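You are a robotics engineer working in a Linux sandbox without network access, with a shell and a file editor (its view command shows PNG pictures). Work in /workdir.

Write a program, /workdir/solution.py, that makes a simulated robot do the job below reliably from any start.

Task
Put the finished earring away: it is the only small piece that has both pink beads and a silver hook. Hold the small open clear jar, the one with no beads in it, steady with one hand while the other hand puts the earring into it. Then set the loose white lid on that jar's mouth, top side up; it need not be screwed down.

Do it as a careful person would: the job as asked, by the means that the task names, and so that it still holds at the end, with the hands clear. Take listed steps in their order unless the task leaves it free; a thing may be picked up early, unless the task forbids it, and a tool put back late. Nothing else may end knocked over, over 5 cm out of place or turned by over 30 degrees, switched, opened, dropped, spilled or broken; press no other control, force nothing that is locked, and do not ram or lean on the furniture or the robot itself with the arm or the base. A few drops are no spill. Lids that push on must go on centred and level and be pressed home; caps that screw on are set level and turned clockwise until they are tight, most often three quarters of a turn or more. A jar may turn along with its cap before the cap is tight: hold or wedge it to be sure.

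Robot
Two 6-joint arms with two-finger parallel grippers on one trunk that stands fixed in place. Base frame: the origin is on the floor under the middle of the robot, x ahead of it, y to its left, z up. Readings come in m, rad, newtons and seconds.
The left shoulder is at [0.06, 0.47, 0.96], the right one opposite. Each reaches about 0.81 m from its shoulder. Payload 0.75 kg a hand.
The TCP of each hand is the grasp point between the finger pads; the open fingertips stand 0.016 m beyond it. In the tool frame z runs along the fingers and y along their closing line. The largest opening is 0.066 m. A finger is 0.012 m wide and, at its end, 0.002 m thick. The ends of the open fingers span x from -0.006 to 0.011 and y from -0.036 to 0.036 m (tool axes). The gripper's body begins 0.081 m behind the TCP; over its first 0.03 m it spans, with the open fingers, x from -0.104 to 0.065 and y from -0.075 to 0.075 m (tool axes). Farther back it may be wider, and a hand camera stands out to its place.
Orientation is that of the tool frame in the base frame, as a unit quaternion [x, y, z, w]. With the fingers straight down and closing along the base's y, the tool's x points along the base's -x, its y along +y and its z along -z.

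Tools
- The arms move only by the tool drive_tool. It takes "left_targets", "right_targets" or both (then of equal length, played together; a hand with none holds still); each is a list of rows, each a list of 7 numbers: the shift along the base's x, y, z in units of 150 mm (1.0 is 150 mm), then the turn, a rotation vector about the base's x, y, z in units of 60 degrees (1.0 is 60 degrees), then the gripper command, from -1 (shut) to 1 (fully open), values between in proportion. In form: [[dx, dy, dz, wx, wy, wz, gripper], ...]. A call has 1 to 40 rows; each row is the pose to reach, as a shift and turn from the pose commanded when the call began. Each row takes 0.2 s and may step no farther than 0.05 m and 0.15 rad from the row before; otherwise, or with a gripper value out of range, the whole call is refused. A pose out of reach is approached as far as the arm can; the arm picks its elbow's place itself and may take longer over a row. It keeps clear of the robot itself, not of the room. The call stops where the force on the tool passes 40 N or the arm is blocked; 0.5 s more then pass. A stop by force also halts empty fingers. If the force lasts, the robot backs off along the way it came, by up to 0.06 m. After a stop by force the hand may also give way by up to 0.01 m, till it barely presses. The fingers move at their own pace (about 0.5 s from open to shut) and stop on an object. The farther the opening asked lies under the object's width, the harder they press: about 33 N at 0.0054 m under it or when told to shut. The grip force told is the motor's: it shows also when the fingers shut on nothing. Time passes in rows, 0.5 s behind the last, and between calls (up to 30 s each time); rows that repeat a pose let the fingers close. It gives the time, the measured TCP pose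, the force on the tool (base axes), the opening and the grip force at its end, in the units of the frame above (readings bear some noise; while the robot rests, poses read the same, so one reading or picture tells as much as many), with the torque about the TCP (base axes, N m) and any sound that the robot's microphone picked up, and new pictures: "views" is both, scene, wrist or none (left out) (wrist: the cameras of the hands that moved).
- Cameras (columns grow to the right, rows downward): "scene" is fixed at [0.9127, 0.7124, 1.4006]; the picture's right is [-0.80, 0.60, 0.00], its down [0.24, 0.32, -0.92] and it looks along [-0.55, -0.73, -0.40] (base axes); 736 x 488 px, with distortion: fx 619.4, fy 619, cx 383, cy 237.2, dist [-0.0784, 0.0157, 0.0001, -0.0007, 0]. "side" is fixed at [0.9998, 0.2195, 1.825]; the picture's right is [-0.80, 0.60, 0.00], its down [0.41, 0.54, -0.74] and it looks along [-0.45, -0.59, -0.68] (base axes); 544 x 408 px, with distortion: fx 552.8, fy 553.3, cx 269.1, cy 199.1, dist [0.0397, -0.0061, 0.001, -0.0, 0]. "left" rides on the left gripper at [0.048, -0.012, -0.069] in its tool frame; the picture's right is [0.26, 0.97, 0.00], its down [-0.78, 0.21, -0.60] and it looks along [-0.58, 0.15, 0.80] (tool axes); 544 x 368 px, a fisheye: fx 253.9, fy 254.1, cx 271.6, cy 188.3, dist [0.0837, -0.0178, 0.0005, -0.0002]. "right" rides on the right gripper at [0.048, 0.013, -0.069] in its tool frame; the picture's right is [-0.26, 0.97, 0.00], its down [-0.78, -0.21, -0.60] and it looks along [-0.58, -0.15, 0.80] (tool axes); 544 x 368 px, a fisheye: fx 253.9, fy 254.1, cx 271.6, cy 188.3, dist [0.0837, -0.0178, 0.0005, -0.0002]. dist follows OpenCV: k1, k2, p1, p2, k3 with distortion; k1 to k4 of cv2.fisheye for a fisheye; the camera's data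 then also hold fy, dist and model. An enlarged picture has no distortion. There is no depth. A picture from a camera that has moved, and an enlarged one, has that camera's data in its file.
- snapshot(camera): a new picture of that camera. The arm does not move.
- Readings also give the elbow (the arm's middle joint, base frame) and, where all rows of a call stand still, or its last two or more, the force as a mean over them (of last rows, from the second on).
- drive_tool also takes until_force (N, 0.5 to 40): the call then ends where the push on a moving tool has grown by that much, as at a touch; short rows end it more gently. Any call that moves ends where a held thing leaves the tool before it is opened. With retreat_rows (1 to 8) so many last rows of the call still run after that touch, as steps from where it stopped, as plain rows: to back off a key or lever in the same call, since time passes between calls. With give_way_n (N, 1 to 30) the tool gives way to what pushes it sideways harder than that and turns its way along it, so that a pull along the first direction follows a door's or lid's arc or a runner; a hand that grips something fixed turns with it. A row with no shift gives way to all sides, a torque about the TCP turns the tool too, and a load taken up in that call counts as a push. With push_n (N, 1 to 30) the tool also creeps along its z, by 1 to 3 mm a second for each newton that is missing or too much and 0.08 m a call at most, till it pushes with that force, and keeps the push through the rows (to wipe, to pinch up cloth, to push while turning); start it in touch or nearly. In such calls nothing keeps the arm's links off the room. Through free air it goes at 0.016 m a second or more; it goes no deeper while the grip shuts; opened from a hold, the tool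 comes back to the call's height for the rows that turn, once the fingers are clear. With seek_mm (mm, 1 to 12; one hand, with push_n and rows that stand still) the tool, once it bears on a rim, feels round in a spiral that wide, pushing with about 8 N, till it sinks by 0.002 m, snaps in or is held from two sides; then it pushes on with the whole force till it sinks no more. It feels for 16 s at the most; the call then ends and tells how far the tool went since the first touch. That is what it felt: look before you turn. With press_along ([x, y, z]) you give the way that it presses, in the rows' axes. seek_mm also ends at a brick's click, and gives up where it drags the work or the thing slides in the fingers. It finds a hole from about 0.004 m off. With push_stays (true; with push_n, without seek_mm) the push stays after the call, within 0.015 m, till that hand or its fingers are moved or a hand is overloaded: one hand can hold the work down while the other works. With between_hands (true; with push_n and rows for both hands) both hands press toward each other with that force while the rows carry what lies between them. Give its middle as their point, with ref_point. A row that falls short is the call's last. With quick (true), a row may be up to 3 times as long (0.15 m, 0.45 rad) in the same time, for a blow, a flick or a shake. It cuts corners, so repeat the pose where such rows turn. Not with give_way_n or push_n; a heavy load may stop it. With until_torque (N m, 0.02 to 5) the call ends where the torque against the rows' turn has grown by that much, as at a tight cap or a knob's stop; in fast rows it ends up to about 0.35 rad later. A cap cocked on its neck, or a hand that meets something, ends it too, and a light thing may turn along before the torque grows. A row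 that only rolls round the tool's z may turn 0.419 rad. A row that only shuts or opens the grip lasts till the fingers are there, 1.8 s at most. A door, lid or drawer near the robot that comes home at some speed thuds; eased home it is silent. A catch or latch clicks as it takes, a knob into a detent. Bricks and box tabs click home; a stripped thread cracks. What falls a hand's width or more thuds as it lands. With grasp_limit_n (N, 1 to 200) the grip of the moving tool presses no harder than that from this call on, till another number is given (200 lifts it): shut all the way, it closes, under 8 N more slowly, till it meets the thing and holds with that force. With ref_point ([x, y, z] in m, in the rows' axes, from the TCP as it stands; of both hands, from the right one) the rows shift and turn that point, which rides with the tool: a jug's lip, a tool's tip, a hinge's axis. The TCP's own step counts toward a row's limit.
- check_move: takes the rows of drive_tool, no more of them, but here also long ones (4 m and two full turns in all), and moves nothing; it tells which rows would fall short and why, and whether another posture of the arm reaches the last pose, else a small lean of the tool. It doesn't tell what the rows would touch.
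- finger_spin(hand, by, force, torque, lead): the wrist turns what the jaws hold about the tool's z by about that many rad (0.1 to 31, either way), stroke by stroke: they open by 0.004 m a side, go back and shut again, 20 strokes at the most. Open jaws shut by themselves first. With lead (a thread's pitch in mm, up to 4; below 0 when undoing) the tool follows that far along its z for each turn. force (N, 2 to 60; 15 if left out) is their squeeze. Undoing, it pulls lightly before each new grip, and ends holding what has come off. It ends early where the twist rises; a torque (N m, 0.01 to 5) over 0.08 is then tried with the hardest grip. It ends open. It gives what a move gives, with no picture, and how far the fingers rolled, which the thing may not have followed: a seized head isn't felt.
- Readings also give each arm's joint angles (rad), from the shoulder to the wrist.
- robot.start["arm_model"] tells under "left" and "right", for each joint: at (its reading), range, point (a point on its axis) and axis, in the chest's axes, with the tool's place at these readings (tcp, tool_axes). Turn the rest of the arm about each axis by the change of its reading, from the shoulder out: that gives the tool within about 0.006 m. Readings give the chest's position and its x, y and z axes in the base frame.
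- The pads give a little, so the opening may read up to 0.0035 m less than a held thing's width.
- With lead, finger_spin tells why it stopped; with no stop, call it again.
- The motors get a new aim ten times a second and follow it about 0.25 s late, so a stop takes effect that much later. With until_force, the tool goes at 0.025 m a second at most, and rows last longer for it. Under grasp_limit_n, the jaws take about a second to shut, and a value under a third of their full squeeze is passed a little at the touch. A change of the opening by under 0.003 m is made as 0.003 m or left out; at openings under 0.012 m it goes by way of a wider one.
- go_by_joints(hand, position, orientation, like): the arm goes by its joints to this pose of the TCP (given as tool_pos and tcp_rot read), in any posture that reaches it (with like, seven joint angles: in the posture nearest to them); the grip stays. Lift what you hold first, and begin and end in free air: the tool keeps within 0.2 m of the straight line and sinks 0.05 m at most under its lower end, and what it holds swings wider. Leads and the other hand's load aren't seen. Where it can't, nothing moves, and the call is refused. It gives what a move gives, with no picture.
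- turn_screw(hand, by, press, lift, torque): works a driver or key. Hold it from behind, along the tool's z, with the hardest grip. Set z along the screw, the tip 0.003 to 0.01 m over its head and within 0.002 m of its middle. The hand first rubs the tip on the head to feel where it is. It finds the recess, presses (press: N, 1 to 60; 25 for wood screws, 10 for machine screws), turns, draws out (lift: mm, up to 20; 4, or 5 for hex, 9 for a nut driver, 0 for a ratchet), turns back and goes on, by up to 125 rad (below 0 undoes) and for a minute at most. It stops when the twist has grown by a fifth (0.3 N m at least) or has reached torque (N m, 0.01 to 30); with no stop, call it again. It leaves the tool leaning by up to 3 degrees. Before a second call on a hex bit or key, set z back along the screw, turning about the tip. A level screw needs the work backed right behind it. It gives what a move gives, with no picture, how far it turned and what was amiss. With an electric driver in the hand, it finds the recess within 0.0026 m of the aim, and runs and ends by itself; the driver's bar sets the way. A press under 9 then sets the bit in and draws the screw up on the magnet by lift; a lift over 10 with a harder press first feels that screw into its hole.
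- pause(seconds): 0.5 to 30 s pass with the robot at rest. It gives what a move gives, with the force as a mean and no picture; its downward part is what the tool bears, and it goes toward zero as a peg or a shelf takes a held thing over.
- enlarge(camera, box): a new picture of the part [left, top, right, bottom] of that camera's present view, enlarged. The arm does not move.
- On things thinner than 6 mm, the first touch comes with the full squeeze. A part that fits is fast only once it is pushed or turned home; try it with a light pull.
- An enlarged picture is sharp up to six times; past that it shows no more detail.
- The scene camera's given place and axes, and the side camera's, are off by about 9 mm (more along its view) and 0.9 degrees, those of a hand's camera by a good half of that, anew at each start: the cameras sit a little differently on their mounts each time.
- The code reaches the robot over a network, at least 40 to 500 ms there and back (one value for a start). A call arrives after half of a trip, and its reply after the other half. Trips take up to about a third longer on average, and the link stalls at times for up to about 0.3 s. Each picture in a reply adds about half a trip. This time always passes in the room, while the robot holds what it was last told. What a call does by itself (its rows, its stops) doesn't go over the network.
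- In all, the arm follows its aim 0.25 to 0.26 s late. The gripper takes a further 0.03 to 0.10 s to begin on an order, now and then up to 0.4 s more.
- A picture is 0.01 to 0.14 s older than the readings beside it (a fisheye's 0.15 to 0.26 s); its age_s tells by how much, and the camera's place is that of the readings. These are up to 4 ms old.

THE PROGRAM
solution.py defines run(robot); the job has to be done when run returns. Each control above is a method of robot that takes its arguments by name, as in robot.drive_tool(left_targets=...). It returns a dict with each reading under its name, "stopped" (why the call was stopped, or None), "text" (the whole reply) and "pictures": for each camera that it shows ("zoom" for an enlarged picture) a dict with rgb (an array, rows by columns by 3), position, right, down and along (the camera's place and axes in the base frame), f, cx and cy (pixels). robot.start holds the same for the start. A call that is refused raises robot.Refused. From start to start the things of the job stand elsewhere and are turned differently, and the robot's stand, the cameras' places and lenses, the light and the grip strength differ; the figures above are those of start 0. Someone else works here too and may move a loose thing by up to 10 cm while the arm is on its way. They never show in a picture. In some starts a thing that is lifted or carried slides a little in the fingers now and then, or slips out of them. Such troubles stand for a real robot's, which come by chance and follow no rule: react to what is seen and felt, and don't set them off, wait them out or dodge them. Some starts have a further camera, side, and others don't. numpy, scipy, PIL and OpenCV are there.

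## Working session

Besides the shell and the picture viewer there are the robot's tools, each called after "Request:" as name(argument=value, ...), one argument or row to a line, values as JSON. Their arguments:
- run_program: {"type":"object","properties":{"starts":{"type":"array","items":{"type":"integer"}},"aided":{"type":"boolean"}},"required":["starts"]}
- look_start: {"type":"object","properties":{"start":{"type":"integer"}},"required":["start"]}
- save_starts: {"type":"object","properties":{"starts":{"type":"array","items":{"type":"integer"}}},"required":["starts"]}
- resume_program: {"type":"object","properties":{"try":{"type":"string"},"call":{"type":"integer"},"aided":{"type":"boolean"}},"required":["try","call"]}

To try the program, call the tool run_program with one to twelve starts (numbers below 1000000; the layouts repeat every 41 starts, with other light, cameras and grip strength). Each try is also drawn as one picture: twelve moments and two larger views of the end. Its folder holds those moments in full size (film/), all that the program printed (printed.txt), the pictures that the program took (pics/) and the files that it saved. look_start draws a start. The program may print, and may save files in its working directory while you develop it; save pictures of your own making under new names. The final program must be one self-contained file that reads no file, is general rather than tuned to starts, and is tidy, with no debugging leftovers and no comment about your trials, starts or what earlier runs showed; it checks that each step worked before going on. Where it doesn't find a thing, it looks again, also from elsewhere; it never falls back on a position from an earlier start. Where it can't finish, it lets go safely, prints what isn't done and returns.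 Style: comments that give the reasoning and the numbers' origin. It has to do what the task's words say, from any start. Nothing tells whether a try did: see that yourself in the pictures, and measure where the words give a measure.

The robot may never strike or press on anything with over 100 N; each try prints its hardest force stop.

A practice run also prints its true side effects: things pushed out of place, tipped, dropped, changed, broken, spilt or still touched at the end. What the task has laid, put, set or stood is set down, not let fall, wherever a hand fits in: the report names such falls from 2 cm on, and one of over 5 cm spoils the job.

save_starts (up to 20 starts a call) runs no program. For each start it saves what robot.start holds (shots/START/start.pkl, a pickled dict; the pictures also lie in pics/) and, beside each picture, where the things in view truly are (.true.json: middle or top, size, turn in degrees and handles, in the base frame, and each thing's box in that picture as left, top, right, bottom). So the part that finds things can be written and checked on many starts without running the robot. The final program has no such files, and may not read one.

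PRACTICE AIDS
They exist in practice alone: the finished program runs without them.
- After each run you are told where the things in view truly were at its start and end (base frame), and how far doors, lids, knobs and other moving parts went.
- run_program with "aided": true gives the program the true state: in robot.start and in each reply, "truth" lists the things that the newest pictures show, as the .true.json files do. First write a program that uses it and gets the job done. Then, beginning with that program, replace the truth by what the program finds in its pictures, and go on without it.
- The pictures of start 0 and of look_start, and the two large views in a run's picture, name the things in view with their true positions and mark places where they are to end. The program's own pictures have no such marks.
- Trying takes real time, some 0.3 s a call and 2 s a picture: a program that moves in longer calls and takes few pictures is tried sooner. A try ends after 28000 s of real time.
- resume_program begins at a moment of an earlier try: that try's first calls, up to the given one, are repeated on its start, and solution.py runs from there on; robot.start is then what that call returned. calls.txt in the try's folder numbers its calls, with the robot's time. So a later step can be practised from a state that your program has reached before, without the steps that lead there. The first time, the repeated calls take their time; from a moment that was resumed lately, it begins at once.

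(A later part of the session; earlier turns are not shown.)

View /tmp/m.png

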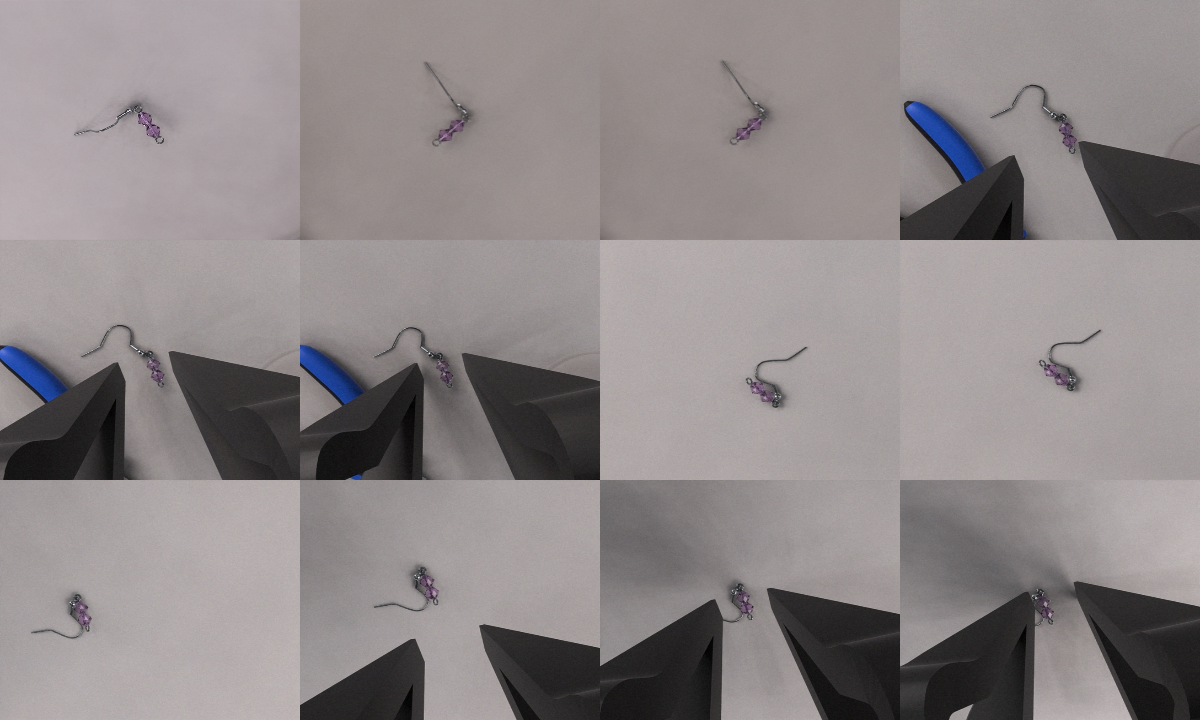

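```bash
cd /workdir && wc -l dev/final.py && sed -n 1,420p dev/final.py
```

```text
1465 dev/final.py
"""Puts the finished earring into the empty jar and sets the loose lid on it.

The hands truly lie some millimetres and degrees off their readings, more than the jar's neck forgives. So each hand
camera is first calibrated against its own fingers, and every exact move is aimed with a close picture from the hand
that makes it: camera and fingers share the error, and it drops out.

1. One hand pinches the earring by its beads, so that the hook hangs ahead of the fingers.
2. The other hand holds the jar while the earring is lowered into it. A jar that only one arm reaches is brought
   nearer along the bench, or else handed over and held in the air.
3. The lid comes in tilted, slides until it catches on the neck and is let go there, so the neck itself centres it.

Each step is checked by sight or touch, and is started over if the check fails. Lengths are in m, angles in rad.
A pose is a position and `axes`, a matrix with the frame's axes as its columns.
"""
from collections import namedtuple
from contextlib import suppress
from itertools import product

import cv2
import numpy as np
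from scipy import ndimage
from scipy.optimize import least_squares
from scipy.spatial.transform import Rotation

MM = 0.001
DEG = np.pi / 180
UP = np.array([0.0, 0.0, 1.0])
ANGLES = np.arange(90) * 4 * DEG

# ---- The things; their sizes are measured in enlarged pictures.
# The clear jar (58 mm high, 46 mm wide) is known by the white ring under its neck, and its place is the middle of that
# ring's top. The lid's place is the middle of its top, the earring's the middle of its beads.
BENCH = 0.76  # the bench top; exact heights come from the size of a circle in the picture, or from a touch
NECK = 12.4 * MM  # the neck's rim over the ring
MOUTH = 17 * MM  # the neck's inner radius
SEAT = 18.5 * MM  # the top of the seated lid over the ring
BEAD = 3 * MM  # the beads' middle over the bench
PIVOT = 7.9 * MM  # from the beads' middle to the loop in which the hook swings
HOOK = 0.96 * MM * np.array([0, 3.8, 9 + 2.7j, 10.2 + 7j, 12.5 + 9.9j, 15.5 + 10.3j, 18.5 + 8j, 20.2 + 3.5j, 21.7,
                             29.4 - 6.6j])  # the wire, traced from that loop on, as x + iy
# What the gripper may read on each thing: its width, less the 3.5 mm that the pads give.
WIDTHS = {"earring": (3 * MM, 8 * MM), "jar": (36 * MM, 49 * MM), "lid": (40 * MM, 49 * MM)}

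# A round thing is a set of circles. `height` counts from the thing's place. A rounded edge shows `rounding` outside its
# circle. Outward, the picture gets brighter (sign 1), darker (-1) or either (0). Of some circles only the near half (1)
# or the far half (-1) shows. In the shade of a hand, an edge may be brighter or darker than what lies behind it.
Edge = namedtuple("Edge", "radius height rounding sign half")
Round = namedtuple("Round", "name height edges")
JAR = Round("jar", 45.6 * MM, [Edge(21.2 * MM, -1.15 * MM, 1.15 * MM, -1, 0), Edge(19.5 * MM, 0, 0, 1, 0)])
SHADED_JAR = JAR._replace(edges=[edge._replace(sign=0) for edge in JAR.edges])
JAR_AND_RIM = JAR._replace(edges=SHADED_JAR.edges + [Edge(17.65 * MM, NECK, 0, 1, 1), Edge(18.35 * MM, NECK, 0, -1, 1)])
LID = Round("lid", 12 * MM, [Edge(21.3 * MM, -MM, 0.8 * MM, -1, 0)])
SHADED_LID = LID._replace(edges=[Edge(21.3 * MM, -MM, 0.9 * MM, 0, -1), Edge(21.4 * MM, -0.2 * MM, 0, 0, 1),
                                 Edge(22.2 * MM, -12 * MM, 0, 0, 1)])

# ---- The robot.
OPEN = 0.066  # the largest opening
TIPS = np.array([3.7 * MM, 0, 16 * MM])  # between the fingertips, in the tool frame, as the hand cameras show them
TIP_HALF = 4.8 * MM  # half a fingertip's width
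PADS = TIPS - [0, 0, 7 * MM]  # where the pads meet the jar
# The joints count as in Arm.joints. Their limits are the arm model's, narrowed to keep off a straight elbow or wrist.
LIMITS = np.array([[-3.05, 0.153, 0.25, -3.05, 0.2, -3.05], [3.05, 3.19, 2.91, 3.05, 2.2, 3.05]])
SLACK = np.array([3.5, 21, 7, 3, 5, 3]) * 0.001  # how far friction leaves each joint short of its command, as read

# ---- The way of working.
CARRY = BENCH + 0.105  # fingertips at this height take the lid or the dangling earring over the jars
SEARCH = BENCH + 0.16  # from here a hand camera shows the 10 cm by which a thing may be moved
LOOKS = (0, 0), (60, 30), (-60, 30)  # (aside, slant) in degrees: a clear jar may show poorly from one side
SHARED = 0.68  # up to this far from its shoulder, an arm reaches the bench with its elbow well bent
MEETING = np.array([0.34, 0, BENCH + 0.14])  # a place in the air that both arms reach from the side
# Grips of the jar: the hand's leans in degrees, the best first, and the pads' depth under the ring. A hand at the ring
# leaves the foot free for the other one.
BY_BODY = (55, 50, 60), 22 * MM
BY_FOOT = (55, 50, 60), 30 * MM
BY_RING = (40,), 0.0
TILT = 14 * DEG  # puts one edge of the lid 5 mm over the neck's rim and the other 5 mm under it


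class Trouble(Exception):
    """A step has not worked out."""


class NotFound(Trouble):
    """A search of the whole bench was fruitless."""


# ======================================================= Geometry

def unit(v):
    return v / np.linalg.norm(v, axis=-1, keepdims=True)


def level(v):
    return unit(v * [1, 1, 0])


def heading(angle):
    return np.array([np.cos(angle), np.sin(angle), 0.0])


def bearing(v):
    return np.arctan2(v[1], v[0])


def apart(a, b):
    """The distance of two points, seen from above."""
    return np.hypot(*(a - b)[:2])


def turn(vector):
    return Rotation.from_rotvec(vector).as_matrix()


def rotvec(matrix):
    return Rotation.from_matrix(matrix).as_rotvec()


def about(axis, angle):
    """The turn about x, y or z (0, 1, 2)."""
    c, s = np.cos(angle), np.sin(angle)
    i, j = (axis + 1) % 3, (axis + 2) % 3
    matrix = np.eye(3)
    matrix[i, i], matrix[i, j], matrix[j, i], matrix[j, j] = c, -s, s, c
    return matrix


def spokes(axis):
    """Unit vectors all round a nearly upright axis."""
    first = unit(np.cross([0, 1, 0], axis))
    return np.cos(ANGLES)[:, None] * first + np.sin(ANGLES)[:, None] * np.cross(axis, first)


def cylinder(top, axis, radius, length):
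    rim = top + radius * spokes(axis)
    return np.vstack([rim, rim - length * axis])


def cheapest(options):
    """Of tuples that begin with a cost, the one with the least."""
    return min(options, key=lambda option: option[0])


def best(options):
    """The cheapest option without its cost, which has to be finite."""
    cost, *choice = cheapest(options)
    if not np.isfinite(cost):
        raise Trouble("no pose is in reach")
    return choice


def shortfall(value, wanted, least):
    """A cost: 0 from the wanted value up, 1 at the least one, infinite below that."""
    return np.inf if value < least else (max(0, wanted - value) / (wanted - least)) ** 2


# ======================================================= Pictures

class View:
    """A hand camera's picture, fisheye or enlarged, with the camera's pose."""

    def __init__(self, picture, position, axes):
        self.position, self.axes = position, axes
        self.rgb = picture["rgb"].astype(np.float32)
        self.grey = self.rgb.mean(2)
        self.f = np.array([picture["f"], picture.get("fy", picture["f"])])
        self.centre = np.array([picture["cx"], picture["cy"]])
        self.fisheye = picture["dist"] if picture.get("model") == "fisheye" else None

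    def project(self, points):
        p = (points - self.position) @ self.axes
        if self.fisheye is None:
            scale = 1 / np.maximum(p[..., 2], 1e-6)
        else:
            radius = np.hypot(p[..., 0], p[..., 1]) + 1e-12
            angle = np.arctan2(radius, p[..., 2])
            scale = angle * np.polyval([*self.fisheye[::-1], 1], angle ** 2) / radius
        return self.centre + self.f * p[..., :2] * scale[..., None]

    def on_level(self, point, height):
        """Where the line of sight through the point has that height."""
        ray = point - self.position
        return self.position + ray * (height - self.position[2]) / ray[2]

    def silhouette(self, body):
        """A mask of the picture for the convex hull of some points."""
        hull = cv2.convexHull(np.clip(self.project(body), -5000, 5000).astype(np.int32))
        return cv2.fillConvexPoly(np.zeros(self.grey.shape, np.float32), hull, 1)

    def brightness(self, hidden=()):
        """Log brightness, whose steps don't depend on the light; NaN on the black fingers and on `hidden` bodies."""
        size = max(3, int(self.f[0] / 60) | 1)  # dark things under a degree wide are wires or edges, not fingers
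        dark = (self.grey < 0.45 * np.percentile(self.grey, 80)).astype(np.uint8)
        dark = cv2.morphologyEx(dark, cv2.MORPH_OPEN, np.ones((size, size)))
        dark = sum((self.silhouette(body) for body in hidden), cv2.dilate(dark, np.ones((size + 2, size + 2))))
        smooth = cv2.GaussianBlur(self.grey, (0, 0), max(0.6, self.f[0] / 600))
        return np.where(dark == 0, np.log(smooth + 5), np.nan).astype(np.float32)

    def pinkness(self):
        """How much red and blue both exceed green; the bench's own white takes out the camera's colour cast."""
        white = np.median(self.rgb[self.grey > np.percentile(self.grey, 60)], 0)
        rgb = cv2.GaussianBlur(self.rgb / white, (0, 0), 0.8) + 0.1
        return np.log(np.minimum(rgb[..., 0], rgb[..., 2]) / rgb[..., 1]).astype(np.float32)


class TopView:
    """A square of a plane, in cells that are `step` wide, on which things have their true shape and size."""

    def __init__(self, view, centre, half, step, axes=np.eye(3)):
        self.step, self.middle = step, int(half / step)
        ticks = np.arange(-self.middle, self.middle + 1) * step
        x, y = np.meshgrid(ticks, ticks)
        self.points = centre + np.stack([x, y, 0 * x], -1) @ axes.T
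        self.pixels = view.project(self.points)

    def of(self, image):
        return sample(image, self.pixels)


def sample(image, pixels):
    """The image's values at the pixels; NaN outside it."""
    uv = np.clip(pixels, -9, 9999).astype(np.float32)
    return cv2.remap(image, uv[..., 0], uv[..., 1], cv2.INTER_LINEAR, borderValue=np.nan)


def outward_normals(view, points, inner_points):
    """A curve's pixels, and its normals in the picture that point away from the inner points."""
    pixels = view.project(points)
    normals = unit(np.gradient(pixels, axis=0)[:, ::-1] * [1, -1])
    return pixels, normals * np.sign(((pixels - view.project(inner_points)) * normals).sum())


def find_edges(image, pixels, normals, reach, sign=1):
    """The steepest step in brightness along each normal, to a fraction of a pixel, and its strength (NaN if hidden)."""
    steps = np.linspace(-1, 1, max(17, int(8 * reach) | 1)) * reach
    rise = np.gradient(sample(image, pixels[:, None] + steps[None, :, None] * normals[:, None]), steps, axis=1)
    seen = np.isfinite(rise).all(1)
    rise = np.nan_to_num(sign * rise if sign else np.abs(rise))
    peak, top = rise.argmax(1), rise.max(1)
    excess = rise - 0.6 * top[:, None]
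    humps = np.cumsum(excess < 0, 1)
    weights = np.clip(excess, 0, None) * (humps == np.take_along_axis(humps, peak[:, None], 1))
    offsets = (weights * steps).sum(1) / (weights.sum(1) + 1e-9)
    inside = (peak > 0) & (peak < len(steps) - 1)
    return pixels + offsets[:, None] * normals, np.where(seen, top * inside, np.nan)


# ======================================================= The hand

def finger_edges(width):
    """(points, way into the finger) of the edges that a hand camera sees, in the tool frame, traced in its pictures."""
    edges = []
    for side in (1, -1):
        front, back = (TIPS + [x, side * width / 2, 0] for x in (TIP_HALF, -TIP_HALF))
        edges.append((front + (back - front) * np.linspace(0.2, 0.8, 6)[:, None], [0, side, 0]))
        depth = np.linspace(4, 45, 20)[:, None] * MM
        edges.append((back + depth * [-0.355, side * 0.096, -1], [1, side, 0]))
        depth = np.linspace(4, 34, 16)[:, None] * MM
        edges.append((front + [0, side * 2.2 * MM, 0] + depth * [0.207, side * 0.415, -1], [-1, -side, 0]))
    return edges


def calibrate_mount(picture, tool_position, tool_axes, width):
    """The camera's true pose in the tool frame: the one that puts the fingers' edges where its picture has them."""
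    position = tool_axes.T @ (picture["position"] - tool_position)
    axes = tool_axes.T @ turn(rotvec(np.transpose([picture[key] for key in ("right", "down", "along")])))
    view = View(picture, position, axes)
    image = cv2.GaussianBlur(view.grey, (0, 0), 0.6)
    edges = finger_edges(width)
    points = np.vstack([edge for edge, _ in edges])

    def move_camera(x):
        view.position, view.axes = position + x[:3], turn(x[3:]) @ axes

    x = np.zeros(6)
    for reach in (40, 25, 12, 5, 4):  # pixels, from coarse to fine
        move_camera(x)
        curves = [outward_normals(view, edge, edge + MM * np.array(inward)) for edge, inward in edges]
        pixels, normals = map(np.vstack, zip(*curves))
        found, strength = find_edges(image, pixels, normals, reach)

        def misfit(x):
            # The fingers hardly tell a turn from a shift, so the turn is held to its stated half degree.
            move_camera(x)
            gaps = ((view.project(points) - found) * normals).sum(1)[strength > 6]
            return np.r_[gaps, x[:3] / 0.02, x[3:] / (0.01 if reach < 10 else 0.002)]
        x = least_squares(misfit, x, loss="cauchy", f_scale=reach / 10, x_scale=0.01).x
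    move_camera(x)
    return view.position, view.axes


def finger_points(width, depths):
    """The fingers' outer corners at these depths behind the tips, in the tool frame. They taper as in finger_edges."""
    return TIPS + [(x, side * (width / 2 + 2.2 * MM + 0.415 * min(depth, 0.06)), -depth)
                   for depth in depths for side in (1, -1)
                   for x in (-TIP_HALF - 0.42 * min(depth, 0.06), TIP_HALF + 0.207 * depth)]


def hand_points(width):
    """The hand's outline from the tips back, in the tool frame: fingers, rail, camera, motor and wrist."""
    rail = [(x, y, depth) for x in (-0.025, 0.04) for y in np.linspace(-0.075, 0.075, 7) for depth in (0.088, 0.115)]
    profile = [(0.048, 0.08), (0.065, 0.09), (0.065, 0.12),  # the body's stated bounds, its shape as in pictures
               (-0.055, 0.095), (-0.075, 0.104), (-0.093, 0.113), (-0.104, 0.133)]
    body = [(x, y, depth) for y in (-0.022, 0, 0.022) for x, depth in profile]
    wrist = [(*0.04 * heading(angle)[:2], depth) for angle in ANGLES[::15] for depth in (0.15, 0.19, 0.23)]
    behind = np.array(rail + body + wrist) * [1, 1, -1] + [0, 0, TIPS[2]]
    return np.vstack([finger_points(width, np.linspace(0, 0.088, 9)), behind])


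def clearance(points, posts):
    """The least distance from upright posts (top, radius) and from the robot's platform (to x 0.16, up to z 0.87)."""
    gaps = [np.hypot(np.maximum(0, points[:, 0] - 0.16), np.maximum(0, points[:, 2] - 0.87)).min()]
    for top, radius in posts:
        aside = np.linalg.norm(points[:, :2] - top[:2], axis=1) - radius
        gaps.append(np.hypot(np.maximum(0, aside), np.maximum(0, points[:, 2] - top[2])).min())
    return min(gaps)


def stance(facing, lean=0.0, sway=0.0):
    """Tool axes, fingers down, with the camera's side toward the bearing `facing`; the hand leans to that side."""
    return about(2, facing) @ about(0, sway) @ about(1, lean) @ np.diag([1.0, -1.0, -1.0])


# ======================================================= Seeing the jar and the lid

Fit = namedtuple("Fit", "centre axis quality seen")  # the shares of the outline that match, and that are in sight


def round_candidates(view, image, thing, around, wide):
    """(score, centre, axis) of circles like the thing's, the best first. Their size tells how near they are."""
    if wide:
        half, step, tilts, scales = 0.3, MM, [0], 1.07 ** np.arange(-2, 3)
    else:  # the hand may be tilted 6 degrees against its reading
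        half, step, tilts, scales = 0.08, 0.6 * MM, [-0.1, 0, 0.1], 1.06 ** np.arange(-5, 6)
    ticks = np.arange(-int(0.033 / step), int(0.033 / step) + 1) * step
    offsets = ticks + 1j * ticks[:, None]
    kernels = []
    for scale in scales:
        kernel = 0
        for edge in thing.edges:
            band = np.exp(-0.5 * ((abs(offsets) - scale * (edge.radius + edge.rounding)) / (0.8 * MM)) ** 2)
            kernel += edge.sign * band / band.sum() / len(thing.edges)
        kernels.append(kernel * np.exp(1j * np.angle(offsets)))
    found = []
    for tilt in product(tilts, tilts, [0]):
        top = TopView(view, around, half, step, turn(tilt))
        gy, gx = map(np.nan_to_num, np.gradient(cv2.GaussianBlur(top.of(image), (0, 0), 0.7)))
        slope = np.hypot(gx, gy)
        # White on white gives faint edges, so any slope over about 1 % a millimetre counts in full.
        field = slope / (slope + 0.012 * step / MM) * np.exp(1j * np.arctan2(gy, gx))
        scores = [sum(cv2.filter2D(np.float32(part(field)), -1, np.float32(part(kernel)))
                      for part in (np.real, np.imag)) for kernel in kernels]
        score, which = np.max(scores, 0), np.argmax(scores, 0)
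        for peak in zip(*np.nonzero((score == ndimage.maximum_filter(score, int(0.012 / step))) & (score > 0.04))):
            centre = view.position + (top.points[peak] - view.position) / scales[which[peak]]
            found.append((score[peak], centre, turn(tilt) @ UP))
    return sorted(found, key=lambda candidate: -candidate[0])


def circle_edges(view, image, circle, edge, reach):
    """Where the picture has a circle's edge: (pixels, normals, strength a millimetre, pixels a metre across it)."""
    pixels, outward = outward_normals(view, circle, circle.mean(0))
    across = unit(np.cross(np.gradient(circle, axis=0), circle - view.position))
    scale = np.abs(((view.project(circle + 0.1 * MM * across) - pixels) * outward).sum(1)) / (0.1 * MM)
    shift = outward * (edge.rounding * scale)[:, None]
    found, rise = find_edges(image, pixels + shift, outward, max(1.5, reach * scale.mean()), edge.sign)
    return found - shift, outward, rise * scale * MM, scale


def fit_round(view, image, thing, centre, axis, tilt_doubt=0.05, pinned=np.zeros(3), search=2.5 * MM):
    """Moves and tilts the thing until its circles lie on the picture's edges, but not along or toward `pinned`."""
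    rays = spokes(axis)
    frame = np.array([rays[0], np.cross(axis, rays[0])])
    near = np.where(rays @ unit(view.position - centre) > 0.2, 1, -1)
    used = np.concatenate([near * edge.half >= 0 for edge in thing.edges])

    def circles(x):
        tilt = turn(x[3:] @ frame)
        return [x[:3] + (edge.radius * rays + edge.height * axis) @ tilt.T for edge in thing.edges]

    def gaps(x):
        return ((view.project(np.vstack(circles(x))[used]) - found) * normals).sum(1) / scales

    def misfit(x):
        held = (x[:3] - centre) @ pinned / (0.5 * MM), np.cross(x[3:] @ frame, axis) @ pinned / 0.02
        edges = weight * np.arcsinh(gaps(x) / (reach / 5)) / 2  # stray edges count for little
        return np.r_[edges, x[3:] / tilt_doubt, (x[:3] - start[:3]) / 0.02, held]

    start = np.r_[centre, 0, 0]
    for reach in np.geomspace(search, 0.8 * MM, 4):
        parts = [circle_edges(view, image, circle, edge, reach) for circle, edge in zip(circles(start), thing.edges)]
        found, normals, strength, scales = (np.concatenate(part)[used] for part in zip(*parts))
        seen, strength = np.isfinite(strength), np.nan_to_num(strength)
        weight = np.clip(strength / max(np.percentile(strength, 75), 0.02), 0, 1)
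        start = least_squares(misfit, start, x_scale=0.01, loss="soft_l1", f_scale=0.5, max_nfev=12).x
    # An edge matches within 0.3 mm or half a pixel, and in full from a step of 3 % a millimetre on.
    match = (np.abs(gaps(start)) < max(0.3 * MM, 0.5 / scales.mean())) * np.clip(strength / 0.03, 0, 1)
    return Fit(start[:3], turn(start[3:] @ frame) @ axis, match.sum() / max(seen.sum(), 0.6 * len(seen)), seen.mean())


def best_fit(view, image, thing, guesses, **options):
    return max((fit_round(view, image, thing, *guess, **options) for guess in guesses), key=lambda fit: fit.quality)


def is_flat(view, image, fit):
    """True if nothing stands out within the circle: a lid's top, unlike a dish, a jar or the lid's hollow side."""
    values = sample(image, view.project(fit.centre + np.arange(2, 19, 2)[:, None, None] * MM * spokes(fit.axis)))
    return np.mean(np.abs(np.diff(values, axis=0)) > 0.032) < 0.1


def close_fit(view, thing, around, hidden=()):
    """The jar or the lid in a close picture; None unless over half of its outline matches, at about that height."""
    image = view.brightness(hidden)
    guesses = [guess for _, *guess in round_candidates(view, image, thing, around, wide=False)]
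    fits = [fit_round(view, image, thing, *guess) for guess in guesses[:4]]
    if thing is JAR and all(fit.quality < 0.8 for fit in fits):
        fits += [fit_round(view, image, JAR_AND_RIM, *guess) for guess in guesses[:10]]
    fits = [fit for fit in fits if abs(fit.centre[2] - around[2]) < 0.03
            and (fit.quality > 0.52 if thing is JAR else fit.quality > 0.6 and is_flat(view, image, fit))]
    return max(fits, key=lambda fit: fit.quality, default=None)
```

```bash
cd /workdir && sed -n 420,900p dev/final.py
```

```text
def plumb(fit, point):
    """The middle of an upright thing, as a hand with this point has to go to it.

    The thing's tilt in the picture is truly the hand's own error; turning it back about the hand takes the error out.
    """
    return point + turn(np.cross(fit.axis, UP)) @ (fit.centre - point)


# ======================================================= Seeing the earring

def pink_spots(view, around, half):
    """(centre, bearing of the long axis, area times pinkness) of the bead-sized pink spots on the level of `around`."""
    top = TopView(view, around, half, MM if half > 0.07 else 0.25 * MM)
    pink = np.nan_to_num(top.of(view.pinkness()))
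    labels, _ = ndimage.label(pink > 0.03)  # just over the pictures' grain
    spots = []
    for number, box in enumerate(ndimage.find_objects(labels), 1):
        values = np.where(labels[box] == number, pink[box], 0)
        inside = values > 0.45 * values.max()
        area = inside.sum() * top.step ** 2
        if 15 * MM ** 2 < area < 150 * MM ** 2 and values.max() > 0.045:
            points = top.points[box][inside]
            long_axis = np.linalg.eigh(np.cov(points[:, :2].T))[1][:, 1]
            spots.append((points.mean(0), bearing(long_axis), area * values.max()))
    return spots


def pink_amount(view, body):
    """Area times pinkness, as for the spots, within the outline of a convex body."""
    pink = view.pinkness() * view.silhouette(body)
    return pink[pink > 0.04].sum() * (np.linalg.norm(body.mean(0) - view.position) / view.f[0]) ** 2


def wire_map(view, top, hidden):
    """From 0 to 1, how near a thin line is; silver wire shows darker or brighter than the bench."""
    grey = cv2.GaussianBlur(np.log(np.nan_to_num(top.of(view.grey)) + 5).astype(np.float32), (0, 0), 1.0)
    disc = cv2.getStructuringElement(cv2.MORPH_ELLIPSE, (11, 11))  # 2 mm, wider than the wire
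    ridge = np.maximum(*(cv2.morphologyEx(grey, kind, disc) for kind in (cv2.MORPH_BLACKHAT, cv2.MORPH_TOPHAT)))
    ridge = np.clip((ridge - 2 * np.median(ridge)) / 0.1, 0, 1) * np.isfinite(top.of(view.brightness(hidden)))
    return cv2.GaussianBlur(cv2.dilate(ridge, np.ones((5, 5))), (0, 0), 2.0)


def fit_hook(view, centre, angle, hidden):
    """Tries the hook at both ends of the beads, bent to either side and swung to every angle.

    Gives the share of it that lies on wire, the share of wire in its surroundings (clutter matches any hook), the
    bearing from the beads to the hook, and the side that the hook bends to.
    """
    top = TopView(view, centre - 2 * MM * UP, 0.045, 0.2 * MM)
    lines = wire_map(view, top, hidden)

    def on_wire(points):
        cells = (np.rint(part / top.step).astype(int) + top.middle for part in (points.imag, points.real))
        return lines[tuple(np.clip(cell, 0, 2 * top.middle) for cell in cells)]

    def grid(ticks):
        return (ticks + 1j * ticks[:, None]).ravel()

    lengths = np.r_[0, np.cumsum(abs(np.diff(HOOK)))]
    swings = np.exp(1j * np.arange(-130, 131, 2)[:, None] * DEG)
    hooks = PIVOT + np.interp(np.linspace(2 * MM, lengths[-1], 50), lengths, HOOK) * swings
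    shifts = grid(np.linspace(-1.4, 1.4, 5) * MM)[:, None, None]
    fits = []
    for end, side, scale in product((angle, angle + np.pi), (1, -1), (0.93, 1.0, 1.07)):
        wires = ((scale * (hooks if side > 0 else hooks.conj()) + shifts) * np.exp(1j * end)).reshape(-1, 50)
        cover = on_wire(wires).mean(1)
        fits.append((cover.max(), end, side, wires[cover.argmax()]))
    cover, end, side, wire = max(fits, key=lambda fit: fit[0])
    around = grid(np.arange(-40, 41) * MM)
    beads = np.linspace(-9, 8, 9) * MM * np.exp(1j * end)
    distance = np.minimum(abs(around[:, None] - wire).min(1), abs(around[:, None] - beads).min(1) - 2 * MM)
    return cover, on_wire(around[(3 * MM < distance) & (distance < 8 * MM)]).mean(), end, side


def sightings(view):
    """For each thing, (likeness, place) of what looks like it in a wide picture. Only a close look makes sure."""
    middle = view.on_level(view.position + view.axes @ [0, -0.3, 1], BENCH)  # the fingers fill the picture's foot
    image = view.brightness()

    def rounds(thing):
        around = middle + thing.height * UP
        fits = [(score, fit_round(view, image, thing, *guess))
                for score, *guess in round_candidates(view, image, thing, around, wide=True)[:7]]
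        return [(score * fit.quality, view.on_level(fit.centre, around[2]))
                for score, fit in fits if abs(fit.centre[2] - around[2]) < 0.045]

    def without(found, least, rivals, most):
        return [(likeness, place) for likeness, place in found if likeness > least
                and not any(rival > most and apart(place, other) < 0.04 for rival, other in rivals)]

    # Ring and lid are equally wide, so each is dropped where the other matches well. The earring's pink comes to about
    # 5.3 square millimetres, and it lies alone, unlike the beads in a dish.
    jars, lids = rounds(JAR), rounds(LID)
    spots = pink_spots(view, middle + BEAD * UP, 0.3)
    earrings = [(np.exp(-abs(np.log(amount / (5.3 * MM ** 2)))) / sum(apart(place, p) < 0.1 for p, *_ in spots), place)
                for place, _, amount in spots if amount > 2 * MM ** 2]
    return {"jar": without(jars, 0.09, lids, 0.5), "lid": without(lids, 0.25, jars, 0.2), "earring": earrings}


# ======================================================= An arm

# A held thing in the tool frame: its place (the earring's is its loop), its axis, and the side to which a hook's tail
# hangs.
Grasp = namedtuple("Grasp", "point axis tail", defaults=[None, None])


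class Arm:
    """Moves one arm to the millimetre in spite of its soft joints, and takes its pictures."""

    def __init__(self, robot, side):
        self.robot, self.side = robot, side
        model = robot.start["arm_model"][side]
        shoulder, elbow, wrist = (np.array(model["point"][k]) for k in (1, 3, 5))
        self.shoulder = shoulder + robot.start["chest position"]
        self.outward = np.sign(shoulder[1])
        self.upper, self.fore, self.hand = map(np.linalg.norm, (elbow - shoulder, wrist - elbow, model["tcp"] - wrist))
        self.read(robot.start)
        self.aim = self.position, self.axes  # the pose last commanded
        self.lag = np.array([-SLACK, SLACK])  # command less reading, after a joint has moved down, and up
        self.opening = self.width  # the opening to command
        self.load, self.grasp = None, None  # the name of what is held, and how
        self.origins = {}  # the poses in which things were taken off the bench
        self.setbacks = []  # the joint positions in which steps have failed
        self.first_picture = robot.start["pictures"][side]
        self.mount = calibrate_mount(self.first_picture, self.position, self.axes, self.width)

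    def read(self, reply):
        self.position = np.array(reply[self.side + "_tool_pos"])
        self.axes = Rotation.from_quat(reply[self.side + "_tcp_rot"]).as_matrix()
        self.width = reply[self.side + "_gripper_width"]
        self.q = self.joints(self.position, self.axes)

    def at(self, point):
        """Where a point of the tool frame is."""
        return self.position + self.axes @ point

    # ---- Kinematics

    def joints(self, position, axes):
        """Elbow up: the arm's bearing, the upper arm's rise, the elbow's bend; the wrist's roll, bend and roll."""
        wrist = position - self.hand * axes[:, 2] - self.shoulder
        span = np.linalg.norm(wrist)
        swing, rise = bearing(wrist), np.arcsin(wrist[2] / span)
        upper, fore = (np.arccos(np.clip((a * a + span * span - b * b) / (2 * a * span), -1, 1))
                       for a, b in ((self.upper, self.fore), (self.fore, self.upper)))
        m = (about(2, swing) @ about(1, np.pi / 2 - rise + fore)).T @ axes
        return np.array([swing, rise + upper, upper + fore,
                         bearing(m[:, 2]), np.arccos(np.clip(m[2, 2], -1, 1)), np.arctan2(m[2, 1], -m[2, 0])])

    def pose(self, q):
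        upper, fore = (about(2, q[0]) @ about(1, np.pi / 2 - rise) for rise in (q[1], q[1] - q[2]))
        axes = fore @ about(2, q[3]) @ about(1, q[4]) @ about(2, q[5])
        return self.shoulder + self.upper * upper[:, 2] + self.fore * fore[:, 2] + self.hand * axes[:, 2], axes

    def strain(self, position, axes, rise=0.0, look=None, margin=0.2):
        """A cost of the pose: for a stretched elbow, and for joints near their limits.

        The limits also count on the way up from it, and on the way to the position `look`. Postures near one in which
        a step has failed cost more, so that the next try doesn't fail in the same way.
        """
        ends = [position + rise * UP] * (rise > 0) + [look] * (look is not None)
        q = np.array([self.joints(p, axes) for p in [position, *ends, *((position + end) / 2 for end in ends)]])
        if np.ptp(q, axis=0).max() > 1.2:  # the wrist would flip on the way
            return np.inf
        spare = min((q - LIMITS[0]).min(), (LIMITS[1] - q).min())
        shunned = sum(np.exp(-np.sum((q[0] - failed) ** 2) / 0.6 ** 2) for failed in self.setbacks)
        return shortfall(spare, margin, 0.03) + 3 * shortfall(q[0, 2], 0.95, 0.3) + 0.5 * shunned

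    def twist(self, position, axes):
        """How far the wrist is rolled."""
        return np.abs(self.joints(position, axes)[[3, 5]]).sum()

    # ---- Moving

    def drive(self, poses, **options):
        """Commands the poses, in rows just under drive_tool's limits of 0.05 m and 0.15 rad, 40 to a call."""
        path = [self.aim]
        for position, axes in poses:
            shift, twist = position - path[-1][0], rotvec(axes @ path[-1][1].T)
            count = int(max(np.linalg.norm(shift) / 0.045, np.linalg.norm(twist) / 0.14)) + 1
            path += [(position - k / count * shift, turn(-k / count * twist) @ axes) for k in reversed(range(count))]
        grip = np.clip(2 * self.opening / OPEN - 1, -1, 1)
        for first in range(1, len(path), 40):
            part = path[first:first + 40]
            rows = [np.r_[(position - self.aim[0]) / 0.15, rotvec(axes @ self.aim[1].T) / (60 * DEG), grip].tolist()
                    for position, axes in part]
            reply = self.robot.drive_tool(**{self.side + "_targets": rows}, **options)
            self.read(reply)
            self.aim = part[-1]
            reason = reply["stopped"] or next((key for key in reply if "out of reach" in key), None)
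            if reason:
                self.aim = self.pose(self.q + self.lag.mean(0))
                raise Trouble(f"the {self.side} hand was stopped: {reason}")

    def follow(self, path, free=True):
        """Goes through joint positions, commanding each joint ahead by its lag in the way that it moves.

        A move that ends in `free` air then takes that lead back, so that the arm doesn't creep on, and what it missed
        by corrects the lags. Long moves tell of the sag, which shifts both lags; short ones more of the friction.
        """
        start, goal = self.q, path[-1]
        if (goal < LIMITS[0] - 0.1).any() or (goal > LIMITS[1]).any():
            self.setbacks.append(goal)
            raise Trouble(f"the {self.side} hand cannot get there")
        way, before, aims = np.zeros(6), start, []
        for q in path:
            moving = np.abs(q - before) > 0.0008  # half a millimetre at the hand
            way, before = np.where(moving, np.sign(q - before), way), np.where(moving, q, before)
            aims.append(q + self.lag.mean(0) + way * (self.lag[1] - self.lag[0]) / 2)
        aims += [aims[-1]] * 2 + ([goal + self.lag.mean(0)] if free else [])
        self.drive([self.pose(q) for q in aims])
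        if free:
            far = min(1.0, np.abs(goal - start)[:3].max() / 0.1)
            miss = np.clip((0.6 + 0.4 * far) * (goal - self.q), -0.03, 0.03) * np.abs(way)
            down, up = self.lag + miss * np.where([way < 0, way > 0], 1, far)
            band = np.clip(up - down, 1.4 * SLACK, 2.8 * SLACK)
            self.lag = np.clip(np.where(way > 0, [up - band, up], [down, down + band]), -0.08, 0.08)

    @staticmethod
    def shares(steps):
        """How much of a move is done after each row. The last row is short, so that the arm doesn't overshoot."""
        count = int(steps) + 1
        return np.r_[np.arange(1, count), count - 0.3, count] / count

    def line(self, position, axes=None, step=0.02, free=True):
        shift = position - self.position
        twist = np.zeros(3) if axes is None else rotvec(axes @ self.axes.T)
        shares = self.shares(max(np.linalg.norm(shift) / step, np.linalg.norm(twist) / 0.1))
        self.follow([self.joints(self.position + s * shift, turn(s * twist) @ self.axes) for s in shares], free)

    def swing(self, position, axes):
        """A long move by the joints, which stays within their limits; for the most part as high as its higher end."""
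        change = self.joints(position, axes) - self.q
        high = max(self.position[2], position[2])
        path = []
        for s in self.shares(np.abs(change / [0.05, 0.06, 0.08, 0.12, 0.12, 0.12]).max()):
            q = self.q + s * change
            midway, midway_axes = self.pose(q)
            midway[2] = max(midway[2], np.interp(s, [0, 0.3, 0.7, 1], [self.position[2], high, high, position[2]]))
            path.append(np.r_[self.joints(midway, midway_axes)[:3], q[3:]])
        self.follow(path)

    def place(self, point, target, axes, within=1.2 * MM, tries=3, step=0.015):
        """Brings a point of the tool to the target."""
        for _ in range(tries):
            self.line(target - axes @ point, axes, step)
            if np.linalg.norm(self.at(point) - target) < within:
                break

    def nudge(self, point, target, within=1.1 * MM):
        """The same for the last millimetres. The shoulder, whose friction is the largest, rests; the hand leans."""
        for _ in range(5):
            leant = turn(0.02 * heading(self.q[0] + np.pi / 2)) @ self.axes
            first, second = (self.joints(target - axes @ point, axes) for axes in (self.axes, leant))
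            self.follow([first + (second - first) * np.clip((self.q - first)[1] / (second - first)[1], -3, 3)])
            if np.linalg.norm((self.at(point) - target) * [0.6, 0.6, 1]) < within:  # the height matters most
                break

    def sweep(self, point, distance):
        """A slow move to the side by the first joint alone, which keeps the height exactly."""
        angle = distance / apart(self.at(point), self.shoulder)
        self.follow([self.q + [share * angle, 0, 0, 0, 0, 0] for share in np.linspace(0.2, 1, 5)])

    def touch_down(self, point, target, axes, stride=4 * MM):
        """Lowers the point, plumb over the target, until it gets there or is held up; True if it is held up.

        Friction drowns a light touch in the force reading, but the touch shows as a hand that falls behind.
        """
        height = self.at(point)[2]
        while height > target[2]:
            height -= stride
            before = self.at(point)[2]
            self.line(np.r_[target[:2], height] - axes @ point, axes, stride, free=False)
            if before - self.at(point)[2] < 0.3 * stride and self.at(point)[2] - height > 3 * MM:
                self.rest(2 * MM)
                return True
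        self.rest()
        return False

    def rest(self, lift=0.0):
        """Commands the pose that the arm has, so that it presses on nothing."""
        self.drive([self.pose(self.joints(self.position + lift * UP, self.axes) + self.lag.mean(0))] * 2)

    # ---- Gripping

    def grip(self, opening, **options):
        self.opening = opening
        self.drive([self.aim] * 4, **options)

    def take(self, name, force, grasp):
        """Shuts the fingers, and checks by their width that they hold the thing."""
        self.grip(0, grasp_limit_n=force)
        least, most = WIDTHS[name]
        if not least < self.width < most:
            self.grip(min(OPEN, most + 0.012))
            raise Trouble(f"the {name} is not in the fingers")
        self.load, self.grasp = name, grasp
        if self.position[2] < BENCH + 0.075:
            self.origins[name] = self.position, self.axes

    def release(self, opening):
        self.load = None
        self.grip(opening)

    # ---- Looking

    def vantage(self, target, axes, point, height):
        """The position with the tool's point that high over the target, and the target in sight beside the fingers."""
        eye, ray = self.mount[0] * [1, 0, 1], axes @ [-0.13, 0, 1]
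        return target + ray * (height + (axes @ (eye - point))[2]) / ray[2] - axes @ eye

    def view(self, picture=None):
        """The given picture or a new one, with the camera's calibrated pose."""
        picture = picture or self.robot.snapshot(camera=self.side)["pictures"][self.side]
        return View(picture, self.at(self.mount[0]), self.axes @ self.mount[1])

    def close_view(self, point, radius):
        """An enlarged picture round a point. It is sharp down to a box of about 80 pixels."""
        wide = self.view(self.first_picture)
        size = np.array(wide.grey.shape[::-1])
        half = np.clip(radius / np.linalg.norm(point - wide.position) * wide.f[0], 40, 150)
        middle = np.clip(wide.project(point), half, size - half)
        box = [int(v) for v in np.r_[middle - half, middle + half]]
        return self.view(self.robot.enlarge(camera=self.side, box=box)["pictures"]["zoom"])


# ======================================================= The job

def deepest(axes, loop):
    """How far from the middle of the jar's rim the fingertips go to let the earring go as low as they can.

    The opened fingers keep 2.5 mm from the neck, and the hook's loop (from the tips) stays well within the mouth.
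    """
    fingers = (finger_points(11 * MM, np.arange(0, 0.04, 0.002)) - TIPS) @ axes.T
    way = level(axes[:, 2] + 0.01 * axes[:, 0])
    for depth in np.arange(14, -8, -1) * MM:
        options = []
        for shift in np.arange(-8, 9) * MM:
            points = fingers + shift * way - depth * UP
            inward = MOUTH - np.hypot(points[:, 0], points[:, 1])
            gap = np.where(points[:, 2] < 0, inward, np.hypot(np.maximum(inward, 0), points[:, 2])).min()
            if gap > 2.5 * MM and apart(loop, -shift * way) < 9 * MM:
                options.append((-gap, shift * way - depth * UP))
        if options:
            return best(options)[0]
    return 8 * MM * UP - loop * [1, 1, 0]


class Job:
    """The steps of the job. Each goes on from the present state, so it can be started over after any trouble."""

    def __init__(self, robot):
        self.arms = [Arm(robot, "left"), Arm(robot, "right")]
        self.hints = {name: [] for name in WIDTHS}  # sightings in wide pictures
        self.place = {}  # where each thing was last seen from near, or left
        self.lifter = None  # the arm that took the jar into the air, and has to put it back
        self.empty_pink = None  # the pink in the held jar, just before the earring went to it
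        self.troubles = Trouble, robot.Refused, ValueError  # ValueError: a fit that ran away
        for arm in self.arms:
            self.observe(arm.view(arm.first_picture))

    def other(self, arm):
        return self.arms[arm is self.arms[0]]

    def holding(self, name):
        return next((arm for arm in self.arms if arm.load == name), None)

    def nearest(self, point):
        """The arm to look or work there: the nearer one, but a free one if that reaches."""
        def rank(arm):
            distance = apart(arm.shoulder, point)
            return arm.load == "jar", bool(arm.load) or distance > SHARED + 0.04, distance
        return min(self.arms, key=rank)

    def posts(self, *names):
        """Those of the round things that stand about, as obstacles."""
        return [(self.place[name] + (NECK * UP if name == "jar" else 0), 23 * MM)
                for name in names if name in self.place and not self.holding(name)]

    # ---- Getting about

    def rise(self, arm, height=CARRY):
        """Straight up to carrying height; at the jar, far enough for a dangling hook to clear the neck."""
        tips = arm.at(TIPS)
        if arm.load != "jar" and "jar" in self.place and apart(tips, self.place["jar"]) < 0.05:
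            height = max(height, self.place["jar"][2] + 0.06)
        if tips[2] < height - 0.008:
            arm.line(arm.position + (height - tips[2]) * UP)

    def travel(self, arm, position, axes):
        self.rise(arm)
        arm.swing(position, axes)

    def park(self, arm):
        """High in front of the arm's own shoulder, clear of the bench and of the other arm."""
        position = arm.shoulder + [0.27, -0.08 * arm.outward, 0.06]
        if np.linalg.norm(arm.position - position) > 0.05:
            self.travel(arm, position, stance(np.pi - 0.3 * arm.outward))

    def make_room(self, worker, point):
        """Takes the other hand out of the way. With a load it stays low and over the bench, in case that slips."""
        arm = self.other(worker)
        spot = arm.at(TIPS)
        if not arm.load:
            self.park(arm)
        elif arm.load == "jar":
            if apart(spot, point) < 0.3:
                self.carry_jar(arm, MEETING + [0, 0.22 * arm.outward, 0])
        elif apart(spot, point) < 0.19:  # each hand is 0.15 m wide
            spot[1:] = point[1] + 0.2 * arm.outward, max(spot[2], CARRY)
            stances = {lean: stance(bearing(arm.shoulder - spot), lean * DEG) for lean in range(0, 50, 5)}
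            axes, = best([(lean / 20 + arm.strain(spot - axes @ TIPS, axes), axes) for lean, axes in stances.items()])
            self.travel(arm, spot - axes @ TIPS, axes)

    def look_from(self, arm, position, axes):
        """Takes the camera there, with the fingers empty and open so that they hide little."""
        if arm.load:
            self.set_down(arm)
        self.make_room(arm, position)
        arm.opening = OPEN
        there = np.linalg.norm(position - arm.position) < 0.03 and np.linalg.norm(rotvec(axes @ arm.axes.T)) < 0.2
        if not there or arm.width < 0.06:
            self.travel(arm, position, axes)

    def hover(self, arm, point, aside=0, slant=0):
        """Looks at the point from above, turned aside and slanted by about so many degrees."""
        options = []
        for lean, facing in product(range(0, 60, 5), range(-90, 120, 30)):
            axes = stance(bearing(arm.shoulder - point) + facing * DEG, lean * DEG)
            position = arm.vantage(point, axes, TIPS, SEARCH - point[2])
            cost = abs(lean - slant) / 30 + abs(facing - aside) / 90 + arm.strain(position, axes)
            options.append((cost, position, axes))
        self.look_from(arm, *best(options))

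    def set_down(self, arm):
        """Takes the load back to where it was picked up, or beside that place if the jar now stands there."""
        origin, axes = arm.origins[arm.load]
        outline = np.vstack([hand_points(OPEN) @ axes.T, axes @ arm.grasp.point + 23 * MM * spokes(UP)])
        spots = [origin + way * heading(angle) for way in (0, 0.02, 0.04, 0.06, 0.08) for angle in ANGLES[::10]]
        position, = best([(apart(spot, origin) - 10 * min(clearance(spot + outline, self.posts("jar")), 0.02), spot)
                          for spot in spots])
        self.make_room(arm, position)
        self.travel(arm, position + 0.09 * UP, axes)
        arm.line(position + 0.015 * UP, axes)
        arm.touch_down(np.zeros(3), position - 0.015 * UP, axes)
        self.place[arm.load] = arm.at(arm.grasp.point)
        arm.release(min(OPEN, arm.width + 0.02))
        self.rise(arm)

    # ---- Finding things

    def observe(self, view):
        """Notes what a wide picture shows within the arms' reach."""
        seen = sightings(view)
        for name, found in seen.items():
            self.hints[name] += [(likeness, place) for likeness, place in found
                                 if any(apart(arm.shoulder, place) < 0.7 for arm in self.arms)]
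        return seen

    def measure_round(self, arm, thing, guess, radius=0.055, hidden=()):
        """A close look, and another if the thing is so far off the guess that the picture may have cut it."""
        for _ in range(3):
            fit = close_fit(arm.close_view(guess, radius), thing, guess, hidden)
            if not fit:
                break
            if apart(fit.centre, guess) < 0.025:
                self.place[thing.name] = fit.centre
                return fit
            guess = np.r_[fit.centre[:2], guess[2]]
        raise Trouble(f"the {thing.name} is not where it was")

    def measure_earring(self, arm, guess, strict=False):
        """The beads' middle, the bearing of the hook and the side that it bends to.

        A strict look tells the earring from other beads, and wants most of a hook in clean surroundings; later ones
        only follow it, while the fingers hide more and more of it.
        """
        view = arm.close_view(guess, 0.05)
        hidden = [cylinder(top, UP, radius + MM, top[2] - BENCH) for top, radius in self.posts("jar") if strict]
```

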